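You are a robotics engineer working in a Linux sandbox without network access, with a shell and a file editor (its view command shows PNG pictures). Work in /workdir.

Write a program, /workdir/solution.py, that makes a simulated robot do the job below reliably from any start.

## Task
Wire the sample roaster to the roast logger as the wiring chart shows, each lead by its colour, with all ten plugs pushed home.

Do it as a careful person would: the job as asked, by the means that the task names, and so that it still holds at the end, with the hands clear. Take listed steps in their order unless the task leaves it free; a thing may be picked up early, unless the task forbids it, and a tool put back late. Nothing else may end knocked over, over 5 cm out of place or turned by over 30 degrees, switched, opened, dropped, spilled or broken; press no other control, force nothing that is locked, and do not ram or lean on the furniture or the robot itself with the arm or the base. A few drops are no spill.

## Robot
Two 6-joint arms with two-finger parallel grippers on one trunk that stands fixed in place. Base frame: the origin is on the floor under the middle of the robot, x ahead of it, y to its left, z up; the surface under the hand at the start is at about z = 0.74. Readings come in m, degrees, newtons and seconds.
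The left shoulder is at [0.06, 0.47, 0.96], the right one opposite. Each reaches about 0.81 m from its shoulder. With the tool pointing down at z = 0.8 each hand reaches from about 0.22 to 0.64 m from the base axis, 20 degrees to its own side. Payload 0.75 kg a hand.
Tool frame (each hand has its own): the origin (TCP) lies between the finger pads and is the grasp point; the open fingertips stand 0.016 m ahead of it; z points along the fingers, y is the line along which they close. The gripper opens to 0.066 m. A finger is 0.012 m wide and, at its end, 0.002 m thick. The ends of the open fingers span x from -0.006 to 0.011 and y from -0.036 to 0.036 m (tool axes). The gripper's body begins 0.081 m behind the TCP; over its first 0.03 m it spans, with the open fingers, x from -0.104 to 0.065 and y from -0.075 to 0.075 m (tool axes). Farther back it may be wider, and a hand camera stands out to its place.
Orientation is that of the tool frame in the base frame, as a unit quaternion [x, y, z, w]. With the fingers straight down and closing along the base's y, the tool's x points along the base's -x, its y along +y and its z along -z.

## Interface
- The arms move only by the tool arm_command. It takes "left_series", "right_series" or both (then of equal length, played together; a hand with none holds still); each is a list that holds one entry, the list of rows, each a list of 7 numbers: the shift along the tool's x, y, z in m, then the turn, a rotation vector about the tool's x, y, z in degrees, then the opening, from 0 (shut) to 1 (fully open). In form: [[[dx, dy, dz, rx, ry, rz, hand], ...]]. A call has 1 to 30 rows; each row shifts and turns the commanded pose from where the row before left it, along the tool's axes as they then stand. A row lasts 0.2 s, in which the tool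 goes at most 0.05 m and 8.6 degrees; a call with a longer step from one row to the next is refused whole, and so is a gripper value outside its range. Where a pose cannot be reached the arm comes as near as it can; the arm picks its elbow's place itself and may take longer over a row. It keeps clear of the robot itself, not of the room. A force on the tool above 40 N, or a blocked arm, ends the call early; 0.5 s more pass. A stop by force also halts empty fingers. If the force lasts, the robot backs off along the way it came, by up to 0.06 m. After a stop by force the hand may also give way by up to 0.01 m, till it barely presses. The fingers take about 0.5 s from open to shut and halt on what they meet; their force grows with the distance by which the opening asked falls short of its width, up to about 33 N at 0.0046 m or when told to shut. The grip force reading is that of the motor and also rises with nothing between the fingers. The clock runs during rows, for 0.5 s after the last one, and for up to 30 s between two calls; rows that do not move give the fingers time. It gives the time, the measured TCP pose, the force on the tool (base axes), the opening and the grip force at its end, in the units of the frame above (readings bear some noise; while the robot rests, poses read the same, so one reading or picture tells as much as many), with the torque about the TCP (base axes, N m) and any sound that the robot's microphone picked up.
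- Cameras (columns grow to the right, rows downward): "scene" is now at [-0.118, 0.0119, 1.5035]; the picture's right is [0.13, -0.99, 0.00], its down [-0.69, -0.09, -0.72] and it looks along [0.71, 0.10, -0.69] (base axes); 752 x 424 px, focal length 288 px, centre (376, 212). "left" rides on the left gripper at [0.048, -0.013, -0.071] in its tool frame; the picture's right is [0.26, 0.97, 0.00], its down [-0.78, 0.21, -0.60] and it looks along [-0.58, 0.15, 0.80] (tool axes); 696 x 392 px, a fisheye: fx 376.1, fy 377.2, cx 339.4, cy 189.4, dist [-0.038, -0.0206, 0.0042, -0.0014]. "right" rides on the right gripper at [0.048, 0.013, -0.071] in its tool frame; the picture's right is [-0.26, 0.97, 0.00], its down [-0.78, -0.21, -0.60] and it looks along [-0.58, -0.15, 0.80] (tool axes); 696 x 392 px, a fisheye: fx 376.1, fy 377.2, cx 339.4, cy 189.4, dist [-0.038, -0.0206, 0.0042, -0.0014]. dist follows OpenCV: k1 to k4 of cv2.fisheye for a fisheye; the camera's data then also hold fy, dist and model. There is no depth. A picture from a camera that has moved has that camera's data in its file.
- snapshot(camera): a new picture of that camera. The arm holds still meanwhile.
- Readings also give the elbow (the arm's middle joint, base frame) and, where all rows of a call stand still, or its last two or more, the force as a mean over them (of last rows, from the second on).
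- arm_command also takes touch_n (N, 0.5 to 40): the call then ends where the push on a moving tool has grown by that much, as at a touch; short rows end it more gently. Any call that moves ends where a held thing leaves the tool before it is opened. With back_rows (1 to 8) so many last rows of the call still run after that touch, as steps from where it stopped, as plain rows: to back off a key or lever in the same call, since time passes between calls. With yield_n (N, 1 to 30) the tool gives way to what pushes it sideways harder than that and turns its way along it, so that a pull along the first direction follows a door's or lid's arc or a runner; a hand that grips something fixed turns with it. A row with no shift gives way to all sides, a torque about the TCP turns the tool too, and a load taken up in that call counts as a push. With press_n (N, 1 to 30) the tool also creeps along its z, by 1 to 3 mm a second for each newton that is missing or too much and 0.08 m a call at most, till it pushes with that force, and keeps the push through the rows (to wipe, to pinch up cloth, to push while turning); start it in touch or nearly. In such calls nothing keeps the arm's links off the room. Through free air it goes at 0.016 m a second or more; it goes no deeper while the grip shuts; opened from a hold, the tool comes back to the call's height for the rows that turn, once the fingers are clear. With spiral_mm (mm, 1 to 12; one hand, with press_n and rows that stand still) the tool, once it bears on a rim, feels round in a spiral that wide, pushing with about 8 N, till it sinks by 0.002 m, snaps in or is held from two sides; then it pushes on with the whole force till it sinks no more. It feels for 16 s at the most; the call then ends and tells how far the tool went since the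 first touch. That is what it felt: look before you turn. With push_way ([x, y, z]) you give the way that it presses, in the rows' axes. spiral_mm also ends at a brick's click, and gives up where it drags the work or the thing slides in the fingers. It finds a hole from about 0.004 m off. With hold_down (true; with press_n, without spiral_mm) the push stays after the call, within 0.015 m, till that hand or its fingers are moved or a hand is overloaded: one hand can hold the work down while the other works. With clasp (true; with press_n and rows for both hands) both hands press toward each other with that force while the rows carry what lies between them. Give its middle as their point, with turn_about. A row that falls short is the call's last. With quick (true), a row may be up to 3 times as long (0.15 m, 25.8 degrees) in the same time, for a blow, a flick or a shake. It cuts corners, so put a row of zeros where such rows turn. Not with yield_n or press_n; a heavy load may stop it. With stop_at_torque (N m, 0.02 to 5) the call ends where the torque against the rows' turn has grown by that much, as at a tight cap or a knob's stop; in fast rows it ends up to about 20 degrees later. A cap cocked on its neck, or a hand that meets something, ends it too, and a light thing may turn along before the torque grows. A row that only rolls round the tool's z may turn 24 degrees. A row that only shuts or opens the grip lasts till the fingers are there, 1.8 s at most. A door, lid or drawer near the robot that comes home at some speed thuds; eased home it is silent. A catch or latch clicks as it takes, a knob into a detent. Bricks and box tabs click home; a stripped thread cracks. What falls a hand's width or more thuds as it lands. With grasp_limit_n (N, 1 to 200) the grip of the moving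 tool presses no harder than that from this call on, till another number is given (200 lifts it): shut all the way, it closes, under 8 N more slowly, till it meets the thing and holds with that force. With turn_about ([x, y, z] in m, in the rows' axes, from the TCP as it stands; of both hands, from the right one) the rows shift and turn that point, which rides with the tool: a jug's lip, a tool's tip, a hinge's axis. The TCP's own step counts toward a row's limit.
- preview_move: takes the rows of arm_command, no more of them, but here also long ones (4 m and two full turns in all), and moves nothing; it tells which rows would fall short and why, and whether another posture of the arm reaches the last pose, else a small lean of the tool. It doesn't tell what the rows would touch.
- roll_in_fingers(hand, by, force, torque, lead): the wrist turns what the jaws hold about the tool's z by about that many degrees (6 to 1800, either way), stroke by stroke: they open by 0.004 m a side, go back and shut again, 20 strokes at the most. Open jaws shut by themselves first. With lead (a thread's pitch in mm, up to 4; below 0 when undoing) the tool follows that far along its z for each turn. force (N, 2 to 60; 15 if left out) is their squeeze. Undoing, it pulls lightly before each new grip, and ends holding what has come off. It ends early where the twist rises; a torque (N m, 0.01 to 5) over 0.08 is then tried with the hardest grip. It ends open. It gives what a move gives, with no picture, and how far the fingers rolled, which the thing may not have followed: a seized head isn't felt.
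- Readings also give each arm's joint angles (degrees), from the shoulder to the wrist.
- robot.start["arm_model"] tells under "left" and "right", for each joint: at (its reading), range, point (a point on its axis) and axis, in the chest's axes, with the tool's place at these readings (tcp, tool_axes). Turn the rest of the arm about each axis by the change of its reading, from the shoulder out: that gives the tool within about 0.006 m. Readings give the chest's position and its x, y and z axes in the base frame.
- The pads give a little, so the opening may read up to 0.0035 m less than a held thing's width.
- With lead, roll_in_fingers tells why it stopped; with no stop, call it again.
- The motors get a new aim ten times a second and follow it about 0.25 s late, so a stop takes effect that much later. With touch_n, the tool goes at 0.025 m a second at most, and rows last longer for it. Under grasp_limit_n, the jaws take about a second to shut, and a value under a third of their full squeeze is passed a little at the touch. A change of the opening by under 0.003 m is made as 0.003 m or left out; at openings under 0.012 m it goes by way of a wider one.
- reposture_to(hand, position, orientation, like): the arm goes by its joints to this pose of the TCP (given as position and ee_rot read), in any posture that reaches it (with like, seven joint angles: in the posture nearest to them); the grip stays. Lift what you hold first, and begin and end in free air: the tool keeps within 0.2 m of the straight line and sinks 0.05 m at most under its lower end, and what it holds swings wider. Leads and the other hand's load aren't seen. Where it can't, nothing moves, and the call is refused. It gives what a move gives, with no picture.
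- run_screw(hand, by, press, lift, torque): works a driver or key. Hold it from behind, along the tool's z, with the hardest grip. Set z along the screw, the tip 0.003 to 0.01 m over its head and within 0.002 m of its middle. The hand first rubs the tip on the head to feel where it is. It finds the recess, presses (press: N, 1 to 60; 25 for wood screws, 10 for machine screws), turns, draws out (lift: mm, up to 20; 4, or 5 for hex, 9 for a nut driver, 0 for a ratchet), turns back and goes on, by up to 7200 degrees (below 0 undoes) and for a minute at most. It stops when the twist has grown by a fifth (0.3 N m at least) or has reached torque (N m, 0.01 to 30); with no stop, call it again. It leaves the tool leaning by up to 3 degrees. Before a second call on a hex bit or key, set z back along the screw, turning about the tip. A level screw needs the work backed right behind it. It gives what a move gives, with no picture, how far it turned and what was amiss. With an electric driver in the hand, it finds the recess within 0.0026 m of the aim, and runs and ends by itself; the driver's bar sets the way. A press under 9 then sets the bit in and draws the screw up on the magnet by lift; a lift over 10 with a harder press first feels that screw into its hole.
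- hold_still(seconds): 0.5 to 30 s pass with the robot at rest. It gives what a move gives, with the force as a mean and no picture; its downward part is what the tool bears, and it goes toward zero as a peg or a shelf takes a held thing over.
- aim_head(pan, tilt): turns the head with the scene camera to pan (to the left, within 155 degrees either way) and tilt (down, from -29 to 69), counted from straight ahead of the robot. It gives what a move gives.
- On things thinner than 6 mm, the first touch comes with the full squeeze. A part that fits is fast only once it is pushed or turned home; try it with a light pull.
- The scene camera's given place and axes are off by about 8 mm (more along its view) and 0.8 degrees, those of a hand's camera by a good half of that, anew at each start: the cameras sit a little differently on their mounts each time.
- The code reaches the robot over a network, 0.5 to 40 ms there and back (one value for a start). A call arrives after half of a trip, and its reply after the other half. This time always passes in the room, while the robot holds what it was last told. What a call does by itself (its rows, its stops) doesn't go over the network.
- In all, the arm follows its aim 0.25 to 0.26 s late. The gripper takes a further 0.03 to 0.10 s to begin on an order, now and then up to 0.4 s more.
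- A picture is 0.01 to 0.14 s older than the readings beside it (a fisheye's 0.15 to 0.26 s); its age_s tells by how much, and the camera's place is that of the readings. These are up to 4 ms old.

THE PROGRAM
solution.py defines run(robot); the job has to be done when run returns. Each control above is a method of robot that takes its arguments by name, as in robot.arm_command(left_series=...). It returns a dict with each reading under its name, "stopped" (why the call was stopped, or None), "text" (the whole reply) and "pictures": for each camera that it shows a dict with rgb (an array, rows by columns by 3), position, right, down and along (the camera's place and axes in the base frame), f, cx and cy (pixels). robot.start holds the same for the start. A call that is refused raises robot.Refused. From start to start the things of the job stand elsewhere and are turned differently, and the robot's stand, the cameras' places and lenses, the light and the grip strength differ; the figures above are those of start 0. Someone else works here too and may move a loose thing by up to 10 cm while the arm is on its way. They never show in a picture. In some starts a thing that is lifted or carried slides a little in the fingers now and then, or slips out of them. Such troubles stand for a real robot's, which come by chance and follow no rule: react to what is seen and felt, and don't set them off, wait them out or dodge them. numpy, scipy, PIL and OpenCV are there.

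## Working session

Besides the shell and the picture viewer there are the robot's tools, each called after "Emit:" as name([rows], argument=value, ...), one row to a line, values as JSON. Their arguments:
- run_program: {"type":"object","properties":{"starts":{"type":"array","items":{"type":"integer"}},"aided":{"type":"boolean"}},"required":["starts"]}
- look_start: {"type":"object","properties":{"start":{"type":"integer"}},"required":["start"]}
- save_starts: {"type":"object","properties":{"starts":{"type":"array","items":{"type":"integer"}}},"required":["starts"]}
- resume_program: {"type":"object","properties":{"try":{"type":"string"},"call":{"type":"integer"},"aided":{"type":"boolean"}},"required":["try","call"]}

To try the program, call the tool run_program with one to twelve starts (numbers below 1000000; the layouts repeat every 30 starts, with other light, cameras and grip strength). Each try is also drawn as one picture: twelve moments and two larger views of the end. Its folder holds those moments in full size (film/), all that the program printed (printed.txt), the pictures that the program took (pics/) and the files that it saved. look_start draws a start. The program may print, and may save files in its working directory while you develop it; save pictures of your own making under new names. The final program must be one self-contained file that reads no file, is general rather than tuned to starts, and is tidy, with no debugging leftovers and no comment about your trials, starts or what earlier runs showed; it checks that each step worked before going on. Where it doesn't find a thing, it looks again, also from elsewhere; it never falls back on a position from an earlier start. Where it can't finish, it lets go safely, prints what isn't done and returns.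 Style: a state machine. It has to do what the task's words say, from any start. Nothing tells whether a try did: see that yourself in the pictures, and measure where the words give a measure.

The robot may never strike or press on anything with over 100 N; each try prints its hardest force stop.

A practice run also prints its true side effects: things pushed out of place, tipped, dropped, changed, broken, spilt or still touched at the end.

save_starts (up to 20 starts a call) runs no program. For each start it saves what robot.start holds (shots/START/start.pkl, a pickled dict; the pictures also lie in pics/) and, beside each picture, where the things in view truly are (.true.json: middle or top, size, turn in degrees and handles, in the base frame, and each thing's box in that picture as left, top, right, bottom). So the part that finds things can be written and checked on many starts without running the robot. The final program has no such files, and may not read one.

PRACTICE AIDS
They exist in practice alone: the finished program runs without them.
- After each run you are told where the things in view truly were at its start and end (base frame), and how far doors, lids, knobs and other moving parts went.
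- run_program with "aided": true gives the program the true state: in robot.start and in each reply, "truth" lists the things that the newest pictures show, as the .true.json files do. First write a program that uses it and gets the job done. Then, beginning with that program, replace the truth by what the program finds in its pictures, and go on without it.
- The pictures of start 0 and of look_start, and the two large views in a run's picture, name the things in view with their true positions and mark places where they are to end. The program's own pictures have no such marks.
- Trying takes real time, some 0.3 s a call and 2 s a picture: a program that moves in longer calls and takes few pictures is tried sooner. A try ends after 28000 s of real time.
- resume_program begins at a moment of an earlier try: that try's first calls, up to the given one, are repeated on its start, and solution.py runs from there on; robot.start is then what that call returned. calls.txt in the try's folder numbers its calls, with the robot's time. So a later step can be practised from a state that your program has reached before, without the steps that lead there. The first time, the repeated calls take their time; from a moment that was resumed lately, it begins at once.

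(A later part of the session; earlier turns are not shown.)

```bash
cd /workdir && cat src/p5_calib.py src/p6_plugs.py src/p7_chart.py
```

```text
# ---------------------------------------------------------------- an arm's own errors

class Calibration:
    """Fits an arm's joint zeros, its camera's mount and its device's place to sightings of the sockets."""

    SPREAD = np.r_[np.array([0.5, 0.5, 0.5, 3, 3, 3]) * DEG, [0.5 * DEG] * 3, [5 * MM] * 3,
                   30 * MM, 30 * MM, 0.3 * MM, 2 * DEG]

    def __init__(self, arm, rough_device):
        self.arm, self.rough_device, self.device = arm, rough_device, rough_device
        self.x, self.covariance, self.views = np.zeros(len(self.SPREAD)), None, []

    def _unpack(self, x):
        x, mount = x * self.SPREAD, self.arm.stated_mount
        return (x[:6], Pose(turn(x[6:9]) @ mount.R, mount.p + x[9:12]),
                level(self.rough_device.p + x[12:15], self.rough_device.yaw + x[15]))

    def _eye(self, x, q):
        zero, mount, device = self._unpack(x)
        return device.inv() @ self.arm.chain.forward(q + zero) @ mount

    def misses(self, x):
        return np.concatenate([picture.project(self._eye(x, q), SOCKET_PLACES[list(seen)]) - list(seen.values())
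                               for picture, q, seen in self.views])

    def add(self, picture, seen):
        def residuals(x):
            misses = self.misses(x).ravel() / 0.8
            return np.r_[misses / (1 + (misses / 2) ** 2) ** 0.35, x]

        self.views.append((picture, self.arm.q, seen))
        rough = least_squares(lambda x: np.r_[self.misses(x).ravel() / 2, x], self.x, method="lm")
        fine = least_squares(residuals, rough.x, method="lm")
        self.x, self.covariance = fine.x, np.linalg.inv(fine.jac.T @ fine.jac)
        self.arm.zero, self.arm.mount, self.device = self._unpack(self.x)

    def doubt(self, q):
        """How far the sockets may show from where they are expected in a posture."""
        places = np.array([self._eye(self.x + step, q).inv().p for step in [0, *1e-3 * np.eye(len(self.x))]])
        J = (places[1:] - places[0]).T / 1e-3
        return np.sqrt(np.trace(J @ self.covariance @ J.T))


def calibrate(arm, name, room):
    """Look at a device's sockets from many sides; updates the arm and the device's frame."""
    fit, arm.opening = Calibration(arm, room.frames[name]), FULL_OPENING

    def views(headings, tilts, leans, distance, angles, gap):
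        for *axes, angle in itertools.product(headings, tilts, leans, angles):
            hand = viewpoint(arm, fit.device.p, hand_axes(*np.radians(axes)), distance, angle * DEG)
            q = arm.solve(hand) if room.clearance(hand, arm.opening) > gap else None
            if arm.leeway(q) > 5 * DEG and abs(q[3]) < 90 * DEG:
                yield hand, q

    def look_from(hand):
        try:
            travel(arm, hand, room)
        except Trouble:
            return
        picture = arm.look()
        seen = sight_sockets(picture, fit.device.inv() @ arm.eye(), name, 0.02 if fit.views else None)
        if len(seen) >= (3 if fit.views else 5):
            fit.add(picture, seen)
            room.frames[name] = fit.device

    for hand, _ in views([0], (33, 22), [0], 0.39, (18, 14, 22, 10, 26, 42, 6, 30), 0.06):
        if not fit.views:
            look_from(hand)
    if not fit.views:
        raise Trouble(f"the sockets of the {name} were not found")
    tried = []
    while len(fit.views) < 7 and len(tried) < 10:
        distance = 0.16 if len(fit.views) in (4, 6) else 0.25
        choice = [(fit.doubt(q), hand, q)
                  for hand, q in views((-35, -15, 0, 15, 35), (15, 30, 42), (-20, 0, 20), distance, [21], 0.025)
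                  if all(np.abs(q - other).max() > 10 * DEG for other in tried)]
        if not choice:
            break
        _, hand, q = max(choice, key=lambda view: view[0] if view[0] < 9 * MM else -view[0])
        tried.append(q)
        look_from(hand)
    return fit


def correct_scene_eye(picture, rough_frames, frames):
    """The scene camera's pose that puts the devices where the hands have found them."""
    feet = np.array([[0, y, TABLE_Z - SOCKET_Z] for y in (-0.05, 0.05)])
    pixels = picture.project(picture.pose, np.concatenate([rough_frames[name](feet) for name in frames]))
    points = np.concatenate([frame(feet) for frame in frames.values()])

    def eye_of(x):
        return Pose(turn(x[:3] * 1.5 * DEG) @ picture.pose.R, picture.pose.p + x[3:] * 8 * MM)

    return eye_of(least_squares(lambda x: np.r_[(picture.project(eye_of(x), points) - pixels).ravel() / 2, x],
                                np.zeros(6)).x)
# ---------------------------------------------------------------- finding plugs

def survey_bench(picture, eye, room, colours):
    """The loose plugs that the scene camera shows: {colour: [(score, frame), ...]}."""
    middle = room.middle
    points = grid(np.arange(0.19, middle[0] + 0.08, 2 * MM), middle[1] + np.arange(-0.56, 0.56, 2 * MM),
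                  PLUG_Z + 3 * MM)
    free = open_bench(picture, eye, points, room)
    inner = (np.abs(points[..., 1] - middle[1]) < 0.3) & (points[..., 0] > 0.25)
    light = Light(picture, eye, points[free & inner][::9])
    plain = np.abs(np.log((sample(picture.rgb, picture.project(eye, points)) + 1) / light.grey)).max(-1) < 0.3
    free &= cv2.blur(plain.astype(np.float32), (35, 35)) > 0.2
    return {colour: spot_plugs(picture, eye, light.tint(picture.rgb, colour), points,
                               free & ~behind_seated(eye, points, room, colour)) for colour in colours}


def behind_seated(eye, points, room, colour):
    """Which points on the bench a seated plug of this colour hides."""
    hidden = np.zeros(points.shape[:2], bool)
    for end in room.ends:
        if end.seated and end.colour == colour:
            for x in (-10 * MM, -30 * MM):
                ray = unit(room.socket(end)([x, 0, 0]) - eye.p)
                hidden |= np.linalg.norm(np.cross(points - eye.p, ray), axis=-1) < 22 * MM
    return hidden


def sight_plug(arm, picture, colour, guess):
    """A lying plug's frame from a hand camera, at a guess, and the share of its outline that was found."""
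    eye, covers, best = arm.eye(), finger_covers(arm, picture), (None, 0.6)
    for shown in plug_fields(picture, arm.light, colour):
        plug, share = fit_plug(picture, eye, shown, guess, (6, 6, 1.2, 5, 4, 12), covers, (10, 6, 3, 2, 2))
        if (share > best[1] and np.linalg.norm(plug.p - guess.p) < 10 * MM
                and colour_of(picture, eye, arm.light, plug, covers) == colour):
            best = (plug, share)
    return best


def seek_plug(arm, picture, colour, place, room):
    """The frame of a plug that lies anywhere round a place, from a hand camera; or None."""
    eye, steps = arm.eye(), np.arange(-0.14, 0.14, 1.5 * MM)
    points = grid(place[0] + steps, place[1] + steps, PLUG_Z + 3 * MM)
    free = open_bench(picture, eye, points, room, finger_covers(arm, picture))
    free &= ~behind_seated(eye, points, room, colour)
    if free.sum() < 500:
        return None
    arm.light = Light(picture, eye, points[free & (np.linalg.norm(points - place, axis=-1) < 0.07)]
                          if free[70:117, 70:117].sum() > 500 else points[free])
    spots = [spot for shown in plug_fields(picture, arm.light, colour)
             for score, spot in spot_plugs(picture, eye, shown, points, free)[:3] if score > 0.2]
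    return max((sight_plug(arm, picture, colour, spot) for spot in spots), key=lambda fit: fit[1], default=[None])[0]


def squared(held):
    """A plug's frame in the hand with its sides flat on the pads."""
    side = np.sign(held.R[1, 1])
    return Pose(hand_axes(0, np.arctan2(held.R[2, 0], -held.R[0, 0])).T * [1, side, side], held.p * [1, 0, 1])


def sight_held(arm, picture, colour):
    """The held plug's frame in the hand's, near where it was or where it may have slid to; or None."""
    fields, covers, best = plug_fields(picture, arm.light, colour), finger_covers(arm, picture)[:1], (0.6, None)
    for pitch, along, down, shown in itertools.product((0, -18, 18), (0, -6, 6), (0, 4), fields):
        guess = squared(arm.held) @ Pose(turn([0, pitch * DEG, 0]), [along * MM, 0, -down * MM])
        held, share = fit_plug(picture, arm.eye_in_hand, shown, guess, (3, 0.7, 3, 2, 8, 1.5), covers,
                               (14, 8, 4, 2, 2))
        if share > best[0]:
            best = (share, held)
        if share > 0.85:
            break
    return best[1]


def sight_front(arm, picture, device, frame, plugs):
    """A device's frame, set right by the sockets that show past the fingers and past plugs; or None."""
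    eye, body = frame.inv() @ arm.eye(), np.concatenate([PLUG[0] * 1.05, rod((28 * MM, 2.5 * MM))])
    covers = finger_covers(arm, picture) + [hull(picture.project(arm.eye(), plug(body))) for plug in plugs]
    discs = [rod((0, DISC_RADIUS)) + place for place in SOCKET_PLACES]
    x, share = fit_outline(picture, disc_field(picture, device), discs, lambda x: eye.shifted(-x),
                           np.full(3, 2 * MM), (12, 6, 3, 2), covers)
    return frame @ Pose(p=x) if share > 0.4 else None


def sight_seated(arm, picture, socket, end):
    """The frame of an end's plug in its socket, or None."""
    guess, best = socket @ Pose(turn([end.roll, 0, 0]), [-PLUG_NOSE, 0, 0]), (0.55, None)
    for out, shown in itertools.product((0, 5, 10), plug_fields(picture, arm.light, end.colour)):
        plug, share = fit_plug(picture, arm.eye(), shown, guess @ Pose(p=[-out * MM, 0, 0]), (4, 1.2, 0.6, 8, 2, 2),
                               finger_covers(arm, picture), (8, 4, 2, 2))
        if share > best[0]:
            best = (share, plug)
    return best[1]


# ---------------------------------------------------------------- ways to hold a plug

PICK_OPENING = 25 * MM
ENTERED = 3.5 * MM
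ALONG_FINGERS = Pose(turn([0, -np.pi / 2, 0]))
# A plug in the hand with the fingertips' leading corners on its collar, just behind its body.
BY_COLLAR = Pose(hand_axes(0, 42 * DEG).T, [-5.6 * MM, 0, 16.3 * MM]) @ Pose(p=[PLUG_NOSE + 2 * MM, 0, 0])


def grip_pose(plug, tilt, lean):
    """The hand on a lying plug with its fingertips down at the bench."""
    axes = hand_axes(plug.yaw, tilt, lean)
    tips = np.array([[x, y, 16 * MM] for x in (-5.2 * MM, 5.2 * MM) for y in (-10 * MM, 10 * MM)]) @ axes.T
    across = turn(UP * plug.yaw) @ turn([lean, 0, 0])
    hand = Pose(axes, plug.p + across @ [3 * MM, 0, -4 * MM] - axes[:, 2] * 16 * MM)
    floor = plug.p[2] - PLUG_WIDTH / 2
    return hand.shifted(across[:, 2] * max(0, floor - hand.p[2] - tips[:, 2].min()) / across[2, 2])


def backed(hand, distance):
    return hand.shifted(-hand.R[:, 2] * distance)


def pin_tip(held, colour):
    return held @ Pose(p=[PLUG_NOSE + PIN_LENGTH[colour], 0, 0])


def push_line(arm, room, end, held):
    """The socket's frame, rolled about the pin so that the arm pushes with a bent elbow and wrist; or None."""
    best = (np.inf, None)
    for roll in range(-32, 33, 8):
        line = room.socket(end) @ Pose(turn([roll * DEG, 0, 0]))
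        hands = [line @ Pose(p=[x, 0, 0]) @ held.inv() for x in (-PLUG_NOSE, -0.07)]
        postures = [arm.solve(hand) for hand in hands]
        if min(map(arm.leeway, postures)) > 0.5 * DEG and room.clearance(hands[0], 0) > MM:
            (_, shoulder, elbow, *_), wrist = postures[0] / DEG, min(q[4] for q in postures) / DEG
            cost = 0.3 * abs(roll) + 0.4 * max(0, 32 - wrist) + 0.8 * max(0, 68 - elbow) + max(0, shoulder - 60)
            if cost < best[0]:
                best = (cost, line)
    return best[1]


@dataclass
class Grip:
    """A way to take a lying plug: on its body or back on its collar, from behind or from the pin's side."""
    tilt: float
    lean: float
    opening: float
    back: float = 0.0
    swing: float = 0.0

    def pose(self, plug):
        return grip_pose(level(plug([-self.back, 0, 0]), plug.yaw + self.swing), self.tilt, self.lean)


def choose_grip(arm, plug, room, end=None):
    """An arm's best grip on a lying plug, fit for a socket if one is given; or None."""
    kinds = [(0, 6 * MM, PICK_OPENING, 0, 0), (15, 1.5 * MM, 20 * MM, 0, 0)]
    if end is None:
        kinds += [(60, 1.5 * MM, 20 * MM, 0, np.pi)] + [(120, 1.5 * MM, 16 * MM, 26 * MM, a) for a in (0, np.pi)]
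    grips = [(extra + abs(tilt - 32) + abs(lean) + 3 * max(0, abs(lean) - 18), gap, Grip(tilt * DEG, lean * DEG, *kind))
             for extra, gap, *kind in kinds for lean in range(-30, 31, 6)
             for tilt in (44, 38, 32, 26, 20, 14, 7, 0, -12, -24, -36)]

    @functools.cache
    def fits(tilt):
        held = grip_pose(plug, tilt, 0).inv() @ level(plug.p, plug.yaw)
        return all(push_line(arm, room, end, held @ Pose(turn([0, pitch * DEG, 0]))) for pitch in (-2, 2))

    for _, gap, grip in sorted(grips, key=lambda item: item[0]):
        hand = grip.pose(plug)
        if (end is None or fits(grip.tilt)) and all(room.clearance(pose, grip.opening) > gap
                                                    for pose in (hand, backed(hand, 0.04))):
            q = arm.solve(hand)
            if arm.leeway(q) > 3 * DEG and arm.plan([backed(hand, 0.04)], q):
                return grip
    return None


def clutter(picture, eye, spot):
    """How much the scene camera shows lying where a plug and the fingers round it would come."""
    points = spot(grid(np.arange(-40, 41, 2) * MM, np.arange(-30, 31, 2) * MM, -5 * MM))
    seen = np.log(sample(picture.rgb, picture.project(eye, points)) + 10)
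    return np.abs(seen - np.median(seen, (0, 1))).max(-1)[8:-8, 4:-4].mean()


def choose_spot(carrier, taker, room, end, picture, eye):
    """A free place on the bench for the held plug, at best one from which an arm can take it to its socket."""
    device, here = room.frames[end.device].p, (carrier.hand() @ carrier.held).p
    anchors = [room.socket(other).p for other in room.ends if other.seated and other.colour == end.colour]
    spots = [level([x, device[1] + taker.sign * y, PLUG_Z], taker.sign * yaw * DEG)
             for x in np.arange(0.28, device[0] - 0.08, 0.02) for y in np.arange(-0.2, 0.25, 0.03) for yaw in (25, 50, -20)]
    spots = [spot for spot in spots if all(np.linalg.norm(spot.p - anchor) < 0.46 for anchor in anchors)]
    spare = None
    for spot in sorted(spots, key=lambda spot: clutter(picture, eye, spot) + 0.08 * np.linalg.norm(spot.p - here)):
        hand = spot @ carrier.held.inv()
        if room.clearance(hand, PICK_OPENING) > 10 * MM and all(
                carrier.leeway(carrier.solve(pose)) > 3 * DEG for pose in (hand, hand.shifted(UP * 0.04))):
            grips = (choose_grip(taker, level(spot.p, spot.yaw + swing * DEG), room, end) for swing in (-12, 12))
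            if all(grip and abs(grip.lean) < 10 * DEG for grip in grips):
                return spot
            spare = spare or spot
    return spare


# ---------------------------------------------------------------- hand work

def close_on(arm, hand, plug):
    """Go in along the fingers to a pose and shut them on a plug."""
    arm.go(backed(hand, 0.025), backed(hand, 0.017), step=0.004)
    off = arm.creep(hand @ ALONG_FINGERS, ALONG_FINGERS, MM, 2 * MM, touch=-5 * MM, lag=1.5 * MM)
    if off.p[0] < -8 * MM:
        raise Trouble("something is in the way of the fingers")
    arm.set_opening(0, rest=5)
    if not holds_plug(arm):
        raise Trouble("the fingers shut on nothing")
    arm.held = arm.hand().inv() @ plug


def holds_plug(arm):
    return arm.opening == 0 and arm.width > 4.5 * MM


def holds_squarely(arm):
    return arm.opening == 0 and abs(arm.width - PLUG_WIDTH + MM) < 1.6 * MM


def let_go(arm):
    """Open the fingers where they are and draw them away."""
    arm.relax()
    arm.set_opening(max(arm.opening, arm.width + 9 * MM) if arm.opening == 0 else arm.opening)
    arm.held, hand = None, arm.hand()
    arm.go_first(backed(hand, 0.04), hand.shifted(UP * 0.04), backed(hand, 0.02), step=0.006)


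def lay_down(arm, spot):
    """Lower the held plug on to the bench from above a spot."""
    down = Pose(turn([0, np.pi / 2, 0]))
    arm.go(*(spot.shifted(UP * height) @ arm.held.inv() for height in (0.028, 0.018)), step=0.006)
    arm.creep(spot @ down, arm.held @ down, MM, 2 * MM, touch=-6 * MM, lag=1.5 * MM)


def press(arm, line, tip):
    """Push harder step by step till the plug has snapped home; returns how deep the pin went.

    The push points from the middle of the grip at the pin, so that the plug does not tip in the fingers.
    A pin that stays on the socket's rim ends it early.
    """
    off, gain = line.inv() @ arm.hand() @ tip, 0.0
    across, way = off.p[1:], unit(line(off.p) - arm.hand()([0, 0, arm.held.p[2] / 2 + 4 * MM]))
    for step in range(24):
        snapped, ease = arm.snapped, np.interp(np.linalg.norm(arm.force), (26, 34), (1, 0.5))
        shift = line.R @ [0.4 * MM + gain, *(0.5 * (across - off.p[1:]))]
        stopped = arm.nudge(line(off.p), ease * shift, force=2.5 * ease * way)
        before, off = off, line.inv() @ arm.hand() @ tip
        gain = 0 if arm.snapped else np.clip(off.p[0] - before.p[0], 0, 2 * MM)
        on_rim = step >= 2 and off.p[0] < min(0.5 * MM * (step + 1), ENTERED)
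        if stopped or on_rim or snapped or (arm.snapped and np.linalg.norm(arm.force) > 28):
            break
    return off.p[0]
# ---------------------------------------------------------------- reading the chart

CHART = Pose(turn([0, 25 * DEG, 0]), np.array([158, -26, 137]) * MM)  # in the logger's frame
CHART_ROWS = np.array([[0, 0, z * MM] for z in (65, 32.5, 0, -32.5, -65)])
LABEL_PLACES = SOCKET_PLACES + [0, 0, 22.5 * MM]


def read_patches(arm, room, frame, places, half, axes, distance, angle):
    """Flat pictures of five patches of print: the hand looks at the middle one, then at any that was hidden."""
    patch = grid(0, np.linspace(half[0], -half[0], 100), np.linspace(half[1], -half[1], 40)).swapaxes(0, 1) * MM
    patches = {}
    for aim in (2, 0, 4, 1, 3):
        if aim not in patches:
            picture = look_at(arm, room, frame(places[aim]), axes, distance, angle)
            covers = finger_covers(arm, picture)
            for k, place in enumerate(places):
                pixels = picture.project(arm.eye(), frame(patch + place))
                rim = pixels[::13, ::11].reshape(-1, 2)
                if picture.holds(rim).all() and all(depth_inside(cover, rim).max() < -3 for cover in covers):
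                    patches.setdefault(k, sample(picture.rgb, pixels))
    if len(patches) < len(places):
        raise Trouble("some of the print is hidden")
    return [patches[k] for k in range(len(places))]


def word_shape(patch):
    """A printed word, light or dark, brought to one size, as a unit vector."""
    grey = cv2.GaussianBlur(patch.mean(-1), (0, 0), 0.8)
    ink = np.abs(grey - np.median(np.concatenate([grey[0], grey[-1]])))
    inked = np.argwhere(ink >= 0.5 * np.percentile(ink, 97))
    places = inked.mean(0) + inked.std(0) * grid(np.linspace(-2, 2, 20), np.linspace(-2, 2, 40), 0)[..., :2]
    shape = cv2.GaussianBlur(sample(ink, places[..., ::-1]), (0, 0), 0.8)
    return unit((shape - shape.mean()).ravel())


def pair_off(likeness, least):
    """The column that goes with each row, if every pair is alike enough."""
    rows, columns = linear_sum_assignment(-likeness)
    if likeness[rows, columns].min() < least:
        raise Trouble("the chart is not clear")
    return [int(column) for column in columns]


def read_labels(arm, room, name, heading):
    """The shapes of the words over a device's sockets."""
    axes = hand_axes(-arm.sign * heading / 2, 35 * DEG)
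    return np.array([word_shape(patch) for patch in
                     read_patches(arm, room, room.frames[name], LABEL_PLACES, (24, 11.5), axes, 0.24, 18 * DEG)])


def read_wiring(arm, room, labels, heading):
    """The ends of the leads: each row's colour, and the sockets whose labels look like the row's two words."""
    left, right = (read_patches(arm, room, room.frames["logger"] @ CHART, CHART_ROWS + [0, y * MM, 0], (half, 14),
                                hand_axes(heading, 30 * DEG), 0.28, 42 * DEG) for y, half in ((113, 41), (-88, 45)))
    sockets = {name: pair_off(np.array([word_shape(word) for word in words]) @ labels[name].T, 0.6)
               for name, words in (("roaster", left), ("logger", [patch[:, 40:] for patch in right]))}
    bars = np.array([patch[12:28, 4:22].mean((0, 1)) / np.median(patch[:, 40:], (0, 1)) for patch in right])
    shades = np.array([SHADES[colour] for colour in COLOURS]) / SHADES["white"]
    colours = pair_off(1 - np.abs(chroma(bars)[:, None] - chroma(shades)), 0.55)
    return [End(COLOURS[colour], name, sockets[name][row]) for row, colour in enumerate(colours) for name in DEVICES]
```

```bash
cd /workdir && cat src/p8_job.py; cat tmp/dev.py tmp/full.py tmp/ed.py tmp/sum.sh tmp/view.py tmp/lib.py tmp/mkres.py tmp/e20.py
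```

```text
# ---------------------------------------------------------------- the job

MOST_TRIES = 12
# Where to aim the pin, in mm from the socket's middle as it is seen: there first, then in rings round it.
AIMS = [(0, 0), (0, -0.8), (0, 0.6)] + [(radius * np.sin(angle), -radius * np.cos(angle))
                                       for radius, count in ((1.4, 6), (2.6, 10))
                                       for angle in np.arange(count) * 2 * np.pi / count]


class Job:
    """The state machine: each state is a method that checks its own outcome and returns the next state."""

    def __init__(self, robot):
        self.robot = robot
        self.arms = {"roaster": Arm(robot, "left"), "logger": Arm(robot, "right")}
        self.arm, self.room = self.arms["roaster"], Room({})
        self.scene = self.scene_eye = self.end = self.plug = self.grip = self.line = None
        self.relaying = self.disturbed = False
        self.aims, self.empty = [], []

    def run(self):
        state, mishaps = self.find_devices, 0
        while state:
            try:
                state = state()
            except (Trouble, self.robot.Refused, ValueError, cv2.error) as trouble:
                print(f"{state.__name__}: {trouble}")
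                mishaps += 1
                if state == self.finish:
                    break
                state = self.recover if mishaps < (100 if self.room.ends else 3) else self.finish
        left = [str(end) for end in self.room.ends if not end.home] if self.room.ends else ["all ten plugs"]
        print(f"Not done: {', '.join(left)}." if left else "All ten plugs are home.")

    def park(self, but=None):
        for arm in self.arms.values():
            rest = Pose(hand_axes(0, 0), [0.27, arm.sign * 0.47, 1.03])
            if arm is not but and arm.hand().gap(rest)[0] > 0.05:
                self.arm = arm
                travel(arm, rest, self.room, rest=1)

    def use(self, arm):
        self.park(but=arm)
        self.arm = arm

    def view_scene(self):
        self.scene = Picture(self.robot.snapshot(camera="scene")["pictures"]["scene"])

    def count_try(self):
        self.end.tries += 1
        if self.end.tries > MOST_TRIES:
            raise Trouble(f"{self.end} is given up")

    def check_hold(self, picture):
        """Make sure that the plug is still in the fingers, and see how it lies in them now."""
        arm = self.arm
        if not holds_plug(arm):
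            raise Trouble(f"{self.end} slipped out")
        if holds_squarely(arm):
            arm.held = sight_held(arm, picture, self.end.colour) or squared(arm.held)

    def choose_arm(self):
        """The socket's own arm, if it can take the plug straight there; else an arm that can move the plug."""
        own = self.arms[self.end.device]
        other = next(arm for arm in self.arms.values() if arm is not own)
        for arm, end in ((own, self.end), (own, None), (other, None)):
            self.grip = choose_grip(arm, self.plug, self.room, end)
            if self.grip:
                self.use(arm)
                self.relaying, arm.opening = end is None, self.grip.opening
                return
        raise Trouble(f"{self.end} is out of reach")

    # The states

    def find_devices(self):
        self.park()
        for pan, tilt in ((3, 50), (3, 42), (18, 50), (-12, 50)):
            self.robot.aim_head(pan=pan, tilt=tilt)
            self.view_scene()
            self.room.frames = find_devices(self.scene) or {}
            if self.room.frames:
                return self.calibrate
        raise Trouble("the roaster and the logger were not found")

    def calibrate(self):
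        rough = dict(self.room.frames)
        for name, arm in self.arms.items():
            self.use(arm)
            calibrate(arm, name, self.room)
        self.scene_eye = correct_scene_eye(self.scene, rough, self.room.frames)
        return self.read_chart

    def read_chart(self):
        for heading in (20, 35, 5, 28):
            try:
                labels = {}
                for name, arm in self.arms.items():
                    self.use(arm)
                    labels[name] = read_labels(arm, self.room, name, heading * DEG)
                self.room.ends = read_wiring(self.arms["logger"], self.room, labels, heading * DEG)
                return self.survey
            except Trouble as trouble:
                print(f"read_chart: {trouble}")
        raise Trouble("the wiring chart could not be read")

    def survey(self):
        """Choose the next plug: any that is to be checked, one close before the sockets, one of a begun lead."""
        ends = [end for end in self.room.ends if not end.home and end.tries < MOST_TRIES]
        if not ends:
            return self.inspect
        self.end = min((end for end in ends if end.seated), key=lambda end: (end.device, end.socket), default=None)
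        if self.end:
            return self.check
        self.park()
        self.view_scene()
        found, choices = survey_bench(self.scene, self.scene_eye, self.room, {end.colour for end in ends}), []
        for end in ends:
            sign = self.arms[end.device].sign
            begun = any(other.seated and other.colour == end.colour for other in self.room.ends)
            plugs = [plug for score, plug in found[end.colour] if score > 0.35 and not any(
                colour == end.colour and np.linalg.norm(plug.p - place) < 15 * MM for colour, place in self.empty)]
            if plugs:
                plug = max(plugs[:1 if begun else 2], key=lambda plug: sign * plug.p[1])
                handy = begun or sign * (plug.p[1] - self.room.middle[1]) > 0
                distance = min(np.linalg.norm(plug.p - self.room.socket(other).p) for other in self.room.ends)
                choices.append(((end.tries // 5, distance > 0.08, not handy, not begun, distance), end, plug))
        _, self.end, self.plug = min(choices, key=lambda choice: choice[0], default=(None, ends[0], None))
        self.count_try()
        return self.locate if self.plug else self.search

    def search(self):
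        """Go over the bench with the hand cameras for a plug that the scene camera does not show."""
        middle = self.room.middle
        for arm in sorted(self.arms.values(), key=lambda arm: arm is not self.arms[self.end.device]):
            self.use(arm)
            arm.opening = FULL_OPENING
            for y, x in itertools.product((0.06, 0.24, 0.42), (middle[0] - 0.08, middle[0] - 0.24)):
                spot = np.array([x, middle[1] + arm.sign * y, PLUG_Z])
                try:
                    picture = look_at(arm, self.room, spot, hand_axes(0, 20 * DEG), 0.25)
                except Trouble:
                    continue
                self.plug = seek_plug(arm, picture, self.end.colour, spot, self.room)
                if self.plug:
                    return self.locate
        self.end.tries += 3
        raise Trouble(f"{self.end} was not found")

    def locate(self):
        """Look at the plug with the hand that is to take it."""
        self.choose_arm()
        arm, guess = self.arm, self.plug
        for axes in (self.grip.pose(guess).R, hand_axes(guess.yaw / 3, 5 * DEG)):
            self.plug = seek_plug(arm, look_at(arm, self.room, guess.p, axes), self.end.colour, guess.p, self.room)
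            if self.plug:
                self.choose_arm()
                if self.arm is arm:
                    return self.grasp
                self.count_try()
                return self.locate
        self.empty.append((self.end.colour, guess.p))
        raise Trouble(f"{self.end} is not where it seemed to be")

    def grasp(self):
        arm, self.disturbed = self.arm, True
        travel(arm, backed(self.grip.pose(self.plug), 0.032), self.room)
        plug, _ = sight_plug(arm, arm.look(), self.end.colour, self.plug)
        if plug is None:
            raise Trouble(f"{self.end} has moved")
        close_on(arm, self.grip.pose(plug), level(plug.p, plug.yaw))
        self.empty = []
        arm.go_first(arm.hand().shifted(UP * 0.05), backed(arm.hand(), 0.035), step=0.012)
        self.check_hold(arm.look())
        return self.carry if holds_squarely(arm) and not self.relaying else self.set_down

    def set_down(self):
        """Lay the plug where it can be taken better."""
        arm = self.arm
        spot = choose_spot(arm, self.arms[self.end.device], self.room, self.end, self.scene, self.scene_eye)
        if spot is None:
            raise Trouble(f"there is no place for {self.end}")
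        travel(arm, spot.shifted(UP * 0.04) @ arm.held.inv(), self.room, step=0.03)
        lay_down(arm, spot)
        let_go(arm)
        return self.survey

    def carry(self):
        arm = self.arm
        self.line = push_line(arm, self.room, self.end, arm.held)
        if self.line is None:
            return self.set_down
        before = (self.line @ Pose(p=[-0.085, 0, 0])).shifted(UP * 0.025)
        travel(arm, before @ arm.held.inv(), self.room, step=0.03)
        self.check_hold(arm.look())
        self.aims, arm.snapped = list(AIMS), False
        return self.line_up

    def line_up(self):
        """Bring the pin close to the socket and see where the two truly are."""
        arm, end, tip = self.arm, self.end, pin_tip(self.arm.held, self.end.colour)
        arm.go(*(self.line @ Pose(p=[x, 0, 0]) @ tip.inv() for x in (-0.044, -0.036)), step=0.007)
        arm.creep(self.line, tip, -0.014, 2 * MM, touch=0)
        arm.send([np.zeros(6)])
        picture = arm.look()
        self.check_hold(picture)
        frames, plugs = self.room.frames, [arm.hand() @ arm.held, *self.room.seated_plugs()]
        frames[end.device] = sight_front(arm, picture, end.device, frames[end.device], plugs) or frames[end.device]
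        self.line = Pose(self.line.R, self.room.socket(end).p)
        return self.insert

    def insert(self):
        """Feel the pin into the socket and push it home; from the rim, draw back for another aim."""
        arm, tip = self.arm, pin_tip(self.arm.held, self.end.colour)
        line = self.line.shifted(np.r_[0, self.aims.pop(0)] * MM)
        depth = arm.creep(line, tip, 6 * MM, 1.5 * MM, touch=-3 * MM).p[0]
        if depth > -3 * MM and holds_plug(arm):
            depth = press(arm, line, tip)
        if depth > ENTERED or arm.snapped or not holds_plug(arm):
            self.end.roll = turn_vector(self.room.socket(self.end).R.T @ line.R)[0]
            return self.release
        arm.relax()
        arm.go(arm.hand().shifted(-line.R[:, 0] * 0.05), step=0.007, rest=2)
        self.check_hold(arm.look())
        return self.line_up if self.aims else self.set_down

    def release(self):
        self.end.seated, self.end.snapped = True, self.arm.snapped
        let_go(self.arm)
        return self.check

    def check(self):
        """See whether a plug sits home in its socket, sticks out of it or is gone."""
        end, arm, empty = self.end, self.arms[self.end.device], False
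        self.use(arm)
        arm.opening = 40 * MM
        for heading, tilt in ((0, 30), (20, 20), (-20, 30)):
            try:
                picture = look_at(arm, self.room, self.room.socket(end)([-PLUG_NOSE, 0, 0]),
                                  hand_axes(-arm.sign * heading * DEG, tilt * DEG, end.roll), 0.15, 22 * DEG)
            except Trouble:
                continue
            frame = self.room.frames[end.device]
            frame = sight_front(arm, picture, end.device, frame, self.room.seated_plugs()) or frame
            socket = frame @ Pose(p=SOCKET_PLACES[end.socket])
            self.plug = sight_seated(arm, picture, socket, end)
            if self.plug:
                end.home = -socket.inv()(self.plug.p)[0] - PLUG_NOSE < (2.2 if end.snapped else 0.7) * MM
                return self.survey if end.home else self.push_again
            empty |= fit_disc(picture, frame.inv() @ arm.eye(), end.device, SOCKET_PLACES[end.socket])[1] > 0.9
        end.seated = end.home = end.snapped and not empty
        return self.survey

    def push_again(self):
        """Take a plug by its collar that sits in its socket but is not home, and push on its back."""
        arm, end, room = self.arm, self.end, self.room.without(self.end)
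        self.count_try()
        line = push_line(arm, room, end, BY_COLLAR)
        if line is None:
            raise Trouble(f"{end} cannot be pushed on")
        plug = Pose(line.R, self.plug.p)
        arm.opening, arm.snapped, self.disturbed = 20 * MM, False, True
        travel(arm, backed(plug @ BY_COLLAR.inv(), 0.032), self.room)
        close_on(arm, plug @ BY_COLLAR.inv(), plug)
        press(arm, line, pin_tip(arm.held, end.colour))
        return self.release

    def inspect(self):
        """Have every plug checked once more, since work on one lead may have tugged at another."""
        if not self.disturbed:
            return self.finish
        self.disturbed = False
        for end in self.room.ends:
            end.home &= end.tries >= MOST_TRIES
        return self.survey

    def recover(self):
        """After a mishap: put down what is held, free the hand and start over with a look."""
        arm = self.arm
        if arm.held is not None and holds_plug(arm) and not self.end.seated:
            try:
                arm.relax()
                return self.set_down()
            except Trouble as trouble:
                print(f"recover: {trouble}")
        if arm.hand().p[2] < TABLE_Z + 0.09 or arm.opening == 0:
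            let_go(arm)
        return self.survey if self.room.ends else self.find_devices

    def finish(self):
        if self.arm.opening == 0:
            let_go(self.arm)
        self.park()


def run(robot):
    Job(robot).run()
import pickle,time
LOG=[]; TRACE=[]
np.set_printoptions(suppress=True, linewidth=170, precision=1)
def desc(p): return 'None' if p is None else '%s %s'%(p.p*1000,Rotation.from_matrix(p.R).as_euler('xyz',degrees=True))
class Spy:
    def __init__(s, robot):
        s.r=robot; s.start=robot.start; s.Refused=robot.Refused; s.last=robot.start; s.n=0; s.truth=robot.start.get('truth'); s.job=None
    def __getattr__(s, name):
        f=getattr(s.r,name)
        def g(**k):
            r=f(**k); s.n+=1
            if r.get('truth'): s.truth=r['truth']
            if 'time' in r: s.last=r
            if name=='arm_command':
                x=[l for l in r['text'].split('\n') if l.startswith(('heard','stopped')) or 'short by' in l]
                if x: say('      TEXT',s.n,[l[:110] for l in x])
            if name=='snapshot':
                J=s.job; P=lambda p:None if p is None else (p.R,p.p)
                a={a.side:a for a in J.arms.values()}.get(k['camera']) if J else None
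                LOG.append(dict(n=s.n,cam=k['camera'],pic=r['pictures'][k['camera']],truth=r.get('truth'),read={a:b for a,b in s.last.items() if a not in('pictures','truth')},
                    state=getattr(J,'state',''),end=J and J.end and (J.end.colour,J.end.device,J.end.socket),held=a and P(a.held),grey=a and a.light and (a.light.grey,a.light.ceiling),plug=J and P(J.plug),
                    frames=J and {k:P(v) for k,v in J.room.frames.items()},ends=J and [(e.colour,e.device,e.socket,e.seated,e.roll) for e in J.room.ends]))
            return r
        return g
NOTES=[]
def say(*a):
    NOTES.append(' '.join(map(str,a)))
def dump(robot):
    pickle.dump(dict(log=LOG,start=robot.start),open('log.pkl','wb')); open('notes.txt','w').write('\n'.join(NOTES)+'\n')
def cal_key(robot):
    j=robot.start['pictures']['scene']; return '%.3f %.3f %.3f'%tuple(j['position'])+' %.1f'%j['f']
def spy_on(name,show,owner=None,when=lambda:True):
    f=getattr(owner,name) if owner else globals()[name]
    def g(*a,**k):
        n=len(SHARES); r=f(*a,**k); when() and say('    ',name,show(r,*a,**k),'#%d'%(len(LOG)-1),*['%.2f'%v for v in SHARES[n:n+6]]); return r
    setattr(owner,name,g) if owner else globals().__setitem__(name,g)
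SHARES=[]; STATS=dict(pecks=0,snaps=0,relays=0,troubles=0,again=0)
def instrument(robot):
    global fit_outline,calibrate
    fo=fit_outline
    def fit_outline(*a,**k):
        r=fo(*a,**k); SHARES.append(r[1]); return r
    nudge=Arm.nudge
    def nudge2(s,*a,**k):
        r=nudge(s,*a,**k); TRACE.append((s.hand(),s.force)); return r
    Arm.nudge=nudge2
    def tr(goal,tip,last=8,force=False):
        out=' '.join('(%.1f %.1f %.1f%s)'%(*((goal.inv()@h@tip).p*1000),' %.0fN'%np.linalg.norm(f) if force else '') for h,f in TRACE[-last:]); n=len(TRACE); TRACE.clear(); return '%d: %s'%(n,out)
    spy_on('creep',lambda r,s,goal,tip,end,*a,**k:tr(goal,tip,10 if end>0.004 else 3),Arm)
    spy_on('press',lambda r,a,line,tip:tr(line,tip,20,True)+' q %s'%(a.q/DEG).round())
    spy_on('seek_plug',lambda r,*a,**k:desc(r))
    spy_on('sight_plug',lambda r,*a,**k:desc(r[0]),when=lambda:robot.job.state=='grasp')
    spy_on('sight_held',lambda r,*a,**k:desc(r))
    spy_on('sight_front',lambda r,*a,**k:r and r.p*1000)
    spy_on('sight_seated',lambda r,a,p,socket,end:r and desc(socket.inv()@r))
    spy_on('pair_off',lambda r,m,least:'%s %s %s'%(r,np.round(100*m[range(5),r]),np.round(100*(m[range(5),r]-np.where(np.eye(5)[r]>0,-1,m).max(1)))))
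    spy_on('fit_disc',lambda r,*a,**k:'%.2f'%r[1],when=lambda:robot.job.state=='check')
    spy_on('choose_spot',lambda r,*a,**k:desc(r))
    spy_on('close_on',lambda r,a,*b:'%.4f %s'%(a.width,desc(a.held)))
    cal=calibrate
    def calibrate(a,name,room):
        if USE_CACHE and cal_key(robot) in CALS:
            Z,F,E=CALS[cal_key(robot)]; P=lambda v:Pose(np.array(v[0]),v[1])
            a.zero=np.array(Z[name][0]); a.mount=P(Z[name][1:]); room.frames[name]=P(F[name]); return
        C=cal(a,name,room); say('    ',name,[len(v[2]) for v in C.views],'rms %.2f'%C.misses(C.x).std(),C.device.p*1000,'%.1f'%(C.device.yaw/DEG),a.zero/DEG)
    for name in [n for n in vars(Job) if n in STATES]:
        def wrap_state(f,name):
            def g(s):
                s.state=name; say(robot.n,name,s.end or '')
                try: r=f(s)
                except Trouble as t: say('  TROUBLE',t); STATS['troubles']+=1; raise
                if name=='survey' and r==s.locate: say('    ->',s.end,desc(s.plug))
                if name=='locate': say('    grip',s.arm.side,s.relaying,round(s.grip.tilt/DEG),round(s.grip.lean/DEG),s.grip.opening,s.grip.back,round(s.grip.swing))
                if name=='calibrate': pickle.dump(({k:(a.zero,a.mount.R,a.mount.p) for k,a in s.arms.items()},{k:(v.R,v.p) for k,v in s.room.frames.items()},(s.scene_eye.R,s.scene_eye.p)),open('cal.pkl','wb'))
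                for k,n in (('pecks','insert'),('relays','set_down'),('again','push_again')): STATS[k]+=name==n
                return r
            g.__name__=name; return g
        setattr(Job,name,wrap_state(getattr(Job,name),name))
STATES='find_devices calibrate read_chart survey search locate grasp set_down carry line_up insert release check push_again inspect recover finish'.split()
USE_CACHE=True
def dev_run(robot,tweak=None):
    robot=Spy(robot); instrument(robot); J=Job(robot); robot.job=J
    if tweak: tweak(J)
    try: J.run()
    finally:
        dump(robot); STATS['snaps']=sum(e.home for e in J.room.ends); print(STATS)
def run(robot): dev_run(robot)
def sub(path, old, new):
    path='/workdir/'+path; s=open(path).read(); assert s.count(old)==1,(path,old[:60],s.count(old)); open(path,'w').write(s.replace(old,new))
def cut(path, start, end, new):
    path='/workdir/'+path; s=open(path).read(); i=s.index(start); j=len(s) if end is None else s.index(end,i); open(path,'w').write(s[:i]+new+s[j:])
P1,P2,P3,P4,P5,P6,P7,P8=['src/'+n+'.py' for n in 'p1_base p2_arm p3_sight p4_things p5_calib p6_plugs p7_chart p8_job'.split()]
#!/bin/bash
# short account of runs
for r in "$@"; do f=/workdir/runs/$r/notes.txt; echo "== $r $(tail -1 /workdir/runs/$r/printed.txt)"
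grep -n "TROUBLE\|grip.* True\|_held None\|front None\|seated None\|stopped\|short by\|push_again\|set_down\|search \|fit_disc" $f | cut -c1-${W:-130}
echo "  seat: $(grep "sight_seated \[" $f | sed -E 's/.*sight_seated \[ *([-0-9.]+).*/\1/' | tr '\n' ' ')"
echo "  maxN: $(grep " press " $f | python3 -c "
import sys,re
print(*[max(map(int,re.findall(r'(\d+)N',l))) for l in sys.stdin])")"
[ -n "$C" ] && grep "pair_off\|rms" $f | cut -c1-130
done; true
import sys,pickle,cv2,numpy as np
sys.path.insert(0,'/workdir/tmp')
from mont import mont
L=pickle.load(open(sys.argv[1]+'/log.pkl','rb'))['log']
idx=[int(i) for i in sys.argv[2].split(',')]
crop=[int(v) for v in sys.argv[3].split(',')] if len(sys.argv)>3 else None
sc=float(sys.argv[4]) if len(sys.argv)>4 else 1
cols=int(sys.argv[5]) if len(sys.argv)>5 else 2
ims=[]
for i in idx:
    im=L[i]['pic']['rgb'][...,::-1]
    if L[i]['cam']!='scene': im=im[::-1,::-1]
    if crop: im=im[crop[1]:crop[3],crop[0]:crop[2]]
    im=cv2.resize(np.ascontiguousarray(im),None,fx=sc,fy=sc,interpolation=cv2.INTER_CUBIC)
    cv2.putText(im,str(i),(5,20),0,0.7,(0,0,255),2); ims.append(im)
cv2.imwrite('/workdir/tmp/a.png',mont(ims,cols))
import sys,pickle,glob,os
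sys.path.insert(0,'/workdir/tmp')
for _f in sorted(glob.glob('/workdir/src/p*.py')): exec(open(_f).read())
from mont import mont
from plot import plot
np.set_printoptions(suppress=True, linewidth=170, precision=2)
def load(run): return pickle.load(open(f'/workdir/runs/{run}/log.pkl','rb'))
def bgr(x): return np.ascontiguousarray(np.clip(x,0,255).astype(np.uint8)[...,::-1]) if x.ndim==3 else cv2.cvtColor(np.clip(x,0,255).astype(np.uint8),cv2.COLOR_GRAY2BGR)
def save(im,n='a'): cv2.imwrite(f'/workdir/tmp/{n}.png',im)
S14=[1,3,5,8,10,13,16,19,22,24,27,29]
CALS={}; exec(open('/workdir/tmp/dev.py').read())
class Fake:
    def __init__(s,D): s.start=D['start']
def draw(im,p,eye,bodies,sc,col=(0,0,255),sp=4):
    for b in bodies:
        P,N=outline(p,eye,b,sp)
        for u in p.project(eye,P):
            cv2.circle(im,tuple(np.round(((u+.5)*sc-.5)*16).astype(int).tolist()),12,col,-1,cv2.LINE_AA,4)
def big(p,sc,gamma=1): return cv2.resize(bgr(255*(p.rgb/255)**gamma),None,fx=sc,fy=sc,interpolation=cv2.INTER_CUBIC)
def around(im,u,sc,w,h,flip=True):
    c=cv2.getRectSubPix(im,(int(w*sc),int(h*sc)),(float(int(u[0]*sc)),float(int(u[1]*sc))))
    return np.ascontiguousarray(c[::-1,::-1]) if flip else c
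import json
def pic(path):
    d=json.load(open(path.replace('.png','.json'))); d['rgb']=cv2.imread(path)[...,::-1]; return Picture(d)
def arms(run):
    D=load(run); A,F,E=pickle.load(open(f'/workdir/runs/{run}/cal.pkl','rb')); out={}
    for name,side in (('roaster','left'),('logger','right')):
        a=Arm(Fake(D),side); a.zero=A[name][0]; a.mount=Pose(*A[name][1:]); out[side]=a
    def at(i):
        l=D['log'][i]; a=out.get(l['cam'])
        if a: a.read(l['read'])
        return a,Picture(l['pic'])
    return D,at,{k:Pose(*v) for k,v in F.items()},Pose(*E)
def replay(run):
    """at(i) -> arm, picture, room, log entry as they were at picture i"""
    D,at0,F,E=arms(run)
    def at(i):
        a,p=at0(i); l=D['log'][i]; P=lambda v:None if v is None else Pose(*v)
        room=Room({k:P(v) for k,v in l['frames'].items()},[End(*e) for e in l['ends']])
        if a: a.held=P(l['held']); a.light=mklight(l['grey'])
        l['guess']=P(l['plug']); return a,p,room,l
    return D,at,E

def mklight(g):
    if g is None: return None
    L=Light.__new__(Light); L.grey,L.ceiling=g if isinstance(g,tuple) else (g,(250 if g.max()>80 else 98)/g.max()); return L
# usage: mkres.py RUN CALL  -> prints RES constant for a resumed dev run
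import sys,pickle,numpy as np
run,call=sys.argv[1],int(sys.argv[2])
def plain(x):
    if isinstance(x,dict): return {k:plain(v) for k,v in x.items()}
    if isinstance(x,(tuple,list)): return [plain(v) for v in x]
    if isinstance(x,(str,bool,int,type(None))): return x
    if isinstance(x,np.bool_): return bool(x)
    return np.round(x,7).tolist()
D=pickle.load(open(f'/workdir/runs/{run}/log.pkl','rb')); S=D['start']
nxt=[l for l in D['log'] if l['n']>call]; l=nxt[0] if nxt else D['log'][-1]
grey={s:[x['grey'] for x in D['log'] if x['cam']==s and x['grey'] is not None][-1:] for s in ('left','right')}
print('RES=',plain(dict(start={k:S[k] for k in ('arm_model','chest axes','chest position')},cams={s:{k:v for k,v in S['pictures'][s].items() if k in('right','down','along','position','f','cx','cy')} for s in('left','right')},
  cal=pickle.load(open(f'/workdir/runs/{run}/cal.pkl','rb')),frames=l['frames'],ends=[list(e) for e in l['ends']],grey=grey)))
print('''
def resume(robot,first):
    class R:
        Refused=robot.Refused
        start={**robot.start,**RES['start'],'pictures':{s:{**c,'rgb':np.zeros((2,2,3))} for s,c in RES['cams'].items()}}
        def __getattr__(s,n): return getattr(robot,n)
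    def tweak(J):
        Z,F,E=RES['cal']; P=lambda v:Pose(np.array(v[0]),v[1])
        for n,a in J.arms.items():
            a.zero=np.array(Z[n][0]); a.mount=P(Z[n][1:]); a.opening=a.width
            for g in RES['grey'][a.side]: a.light=Light.__new__(Light); a.light.grey=np.array(g[0],np.float32); a.light.ceiling=g[1]
        J.room.frames={k:P(v) for k,v in RES['frames'].items()}; J.scene_eye=P(E)
        J.room.ends=[End(*e) for e in RES['ends']]
        for e in J.room.ends: e.snapped=e.home=e.seated
        def start(): return first(J)
        J.find_devices=start
    dev_run(R(),tweak)
def true_plug(J,colour,near):
    t=min((t for t in J.robot.truth if t['name']==colour+' plug'),key=lambda t:np.linalg.norm(np.array(t['centre'])-near)); return t['centre'],t['yaw'],t['tilt']
''')
def first(J):
    E={(e.colour,e.device):e for e in J.room.ends}
    def tp(): J.arm.look(); c,y,t=true_plug(J,J.end.colour,J.room.socket(J.end).p); return '%.0f %.0f %.0f y%.0f t%.0f'%(*np.array(c)*1000,y,t)
    for key,pulls in ((('blue','logger'),(2,4,5.5,7)),(('green','roaster'),(1.5,3.5,5,6.5))):
        J.end=E[key]; J.check(); print(key,tp())
        arm=J.arm; held=grip_pose(level([0,0,PLUG_Z]),32*DEG,0).inv()@level([0,0,PLUG_Z]); arm.opening=0.022
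        travel(arm,backed(J.plug@held.inv(),0.032),J.room); close_on(arm,J.plug@held.inv(),J.plug)
        line=Pose(J.plug.R,J.room.socket(J.end).p); x=line.R[:,0]; p0=arm.hand().p; tip=pin_tip(arm.held,J.end.colour)
        for d in pulls:
            o=[]
            for k in range(16):
                arm.nudge(J.plug.p,-x*0.3*MM+0.5*np.r_[0,(p0-arm.hand().p)[1:]],force=-1.5*x); o.append('%.1f:%.0f%s'%((arm.hand().p-p0)@x*1000,arm.force[0],arm.reply['text'].partition('heard:')[2][:12].strip()))
                if (arm.hand().p-p0)@x<-d*MM: break
            arm.relax(); print(' pull',*o,'|',tp()); o=[]; arm.snapped=False
            for k in range(16):
                arm.nudge(J.plug.p,x*0.4*MM+0.5*np.r_[0,(p0-arm.hand().p)[1:]],force=2.5*x); o.append('%.1f:%.0f%s'%((arm.hand().p-p0)@x*1000,arm.force[0],arm.reply['text'].partition('heard:')[2][:6].strip()))
                if np.linalg.norm(arm.force)>31: break
            arm.relax(); print(' push',*o,'|',tp())
        J.release(); J.check(); print(tp())
    return J.finish
def run(robot): resume(robot,first)
```

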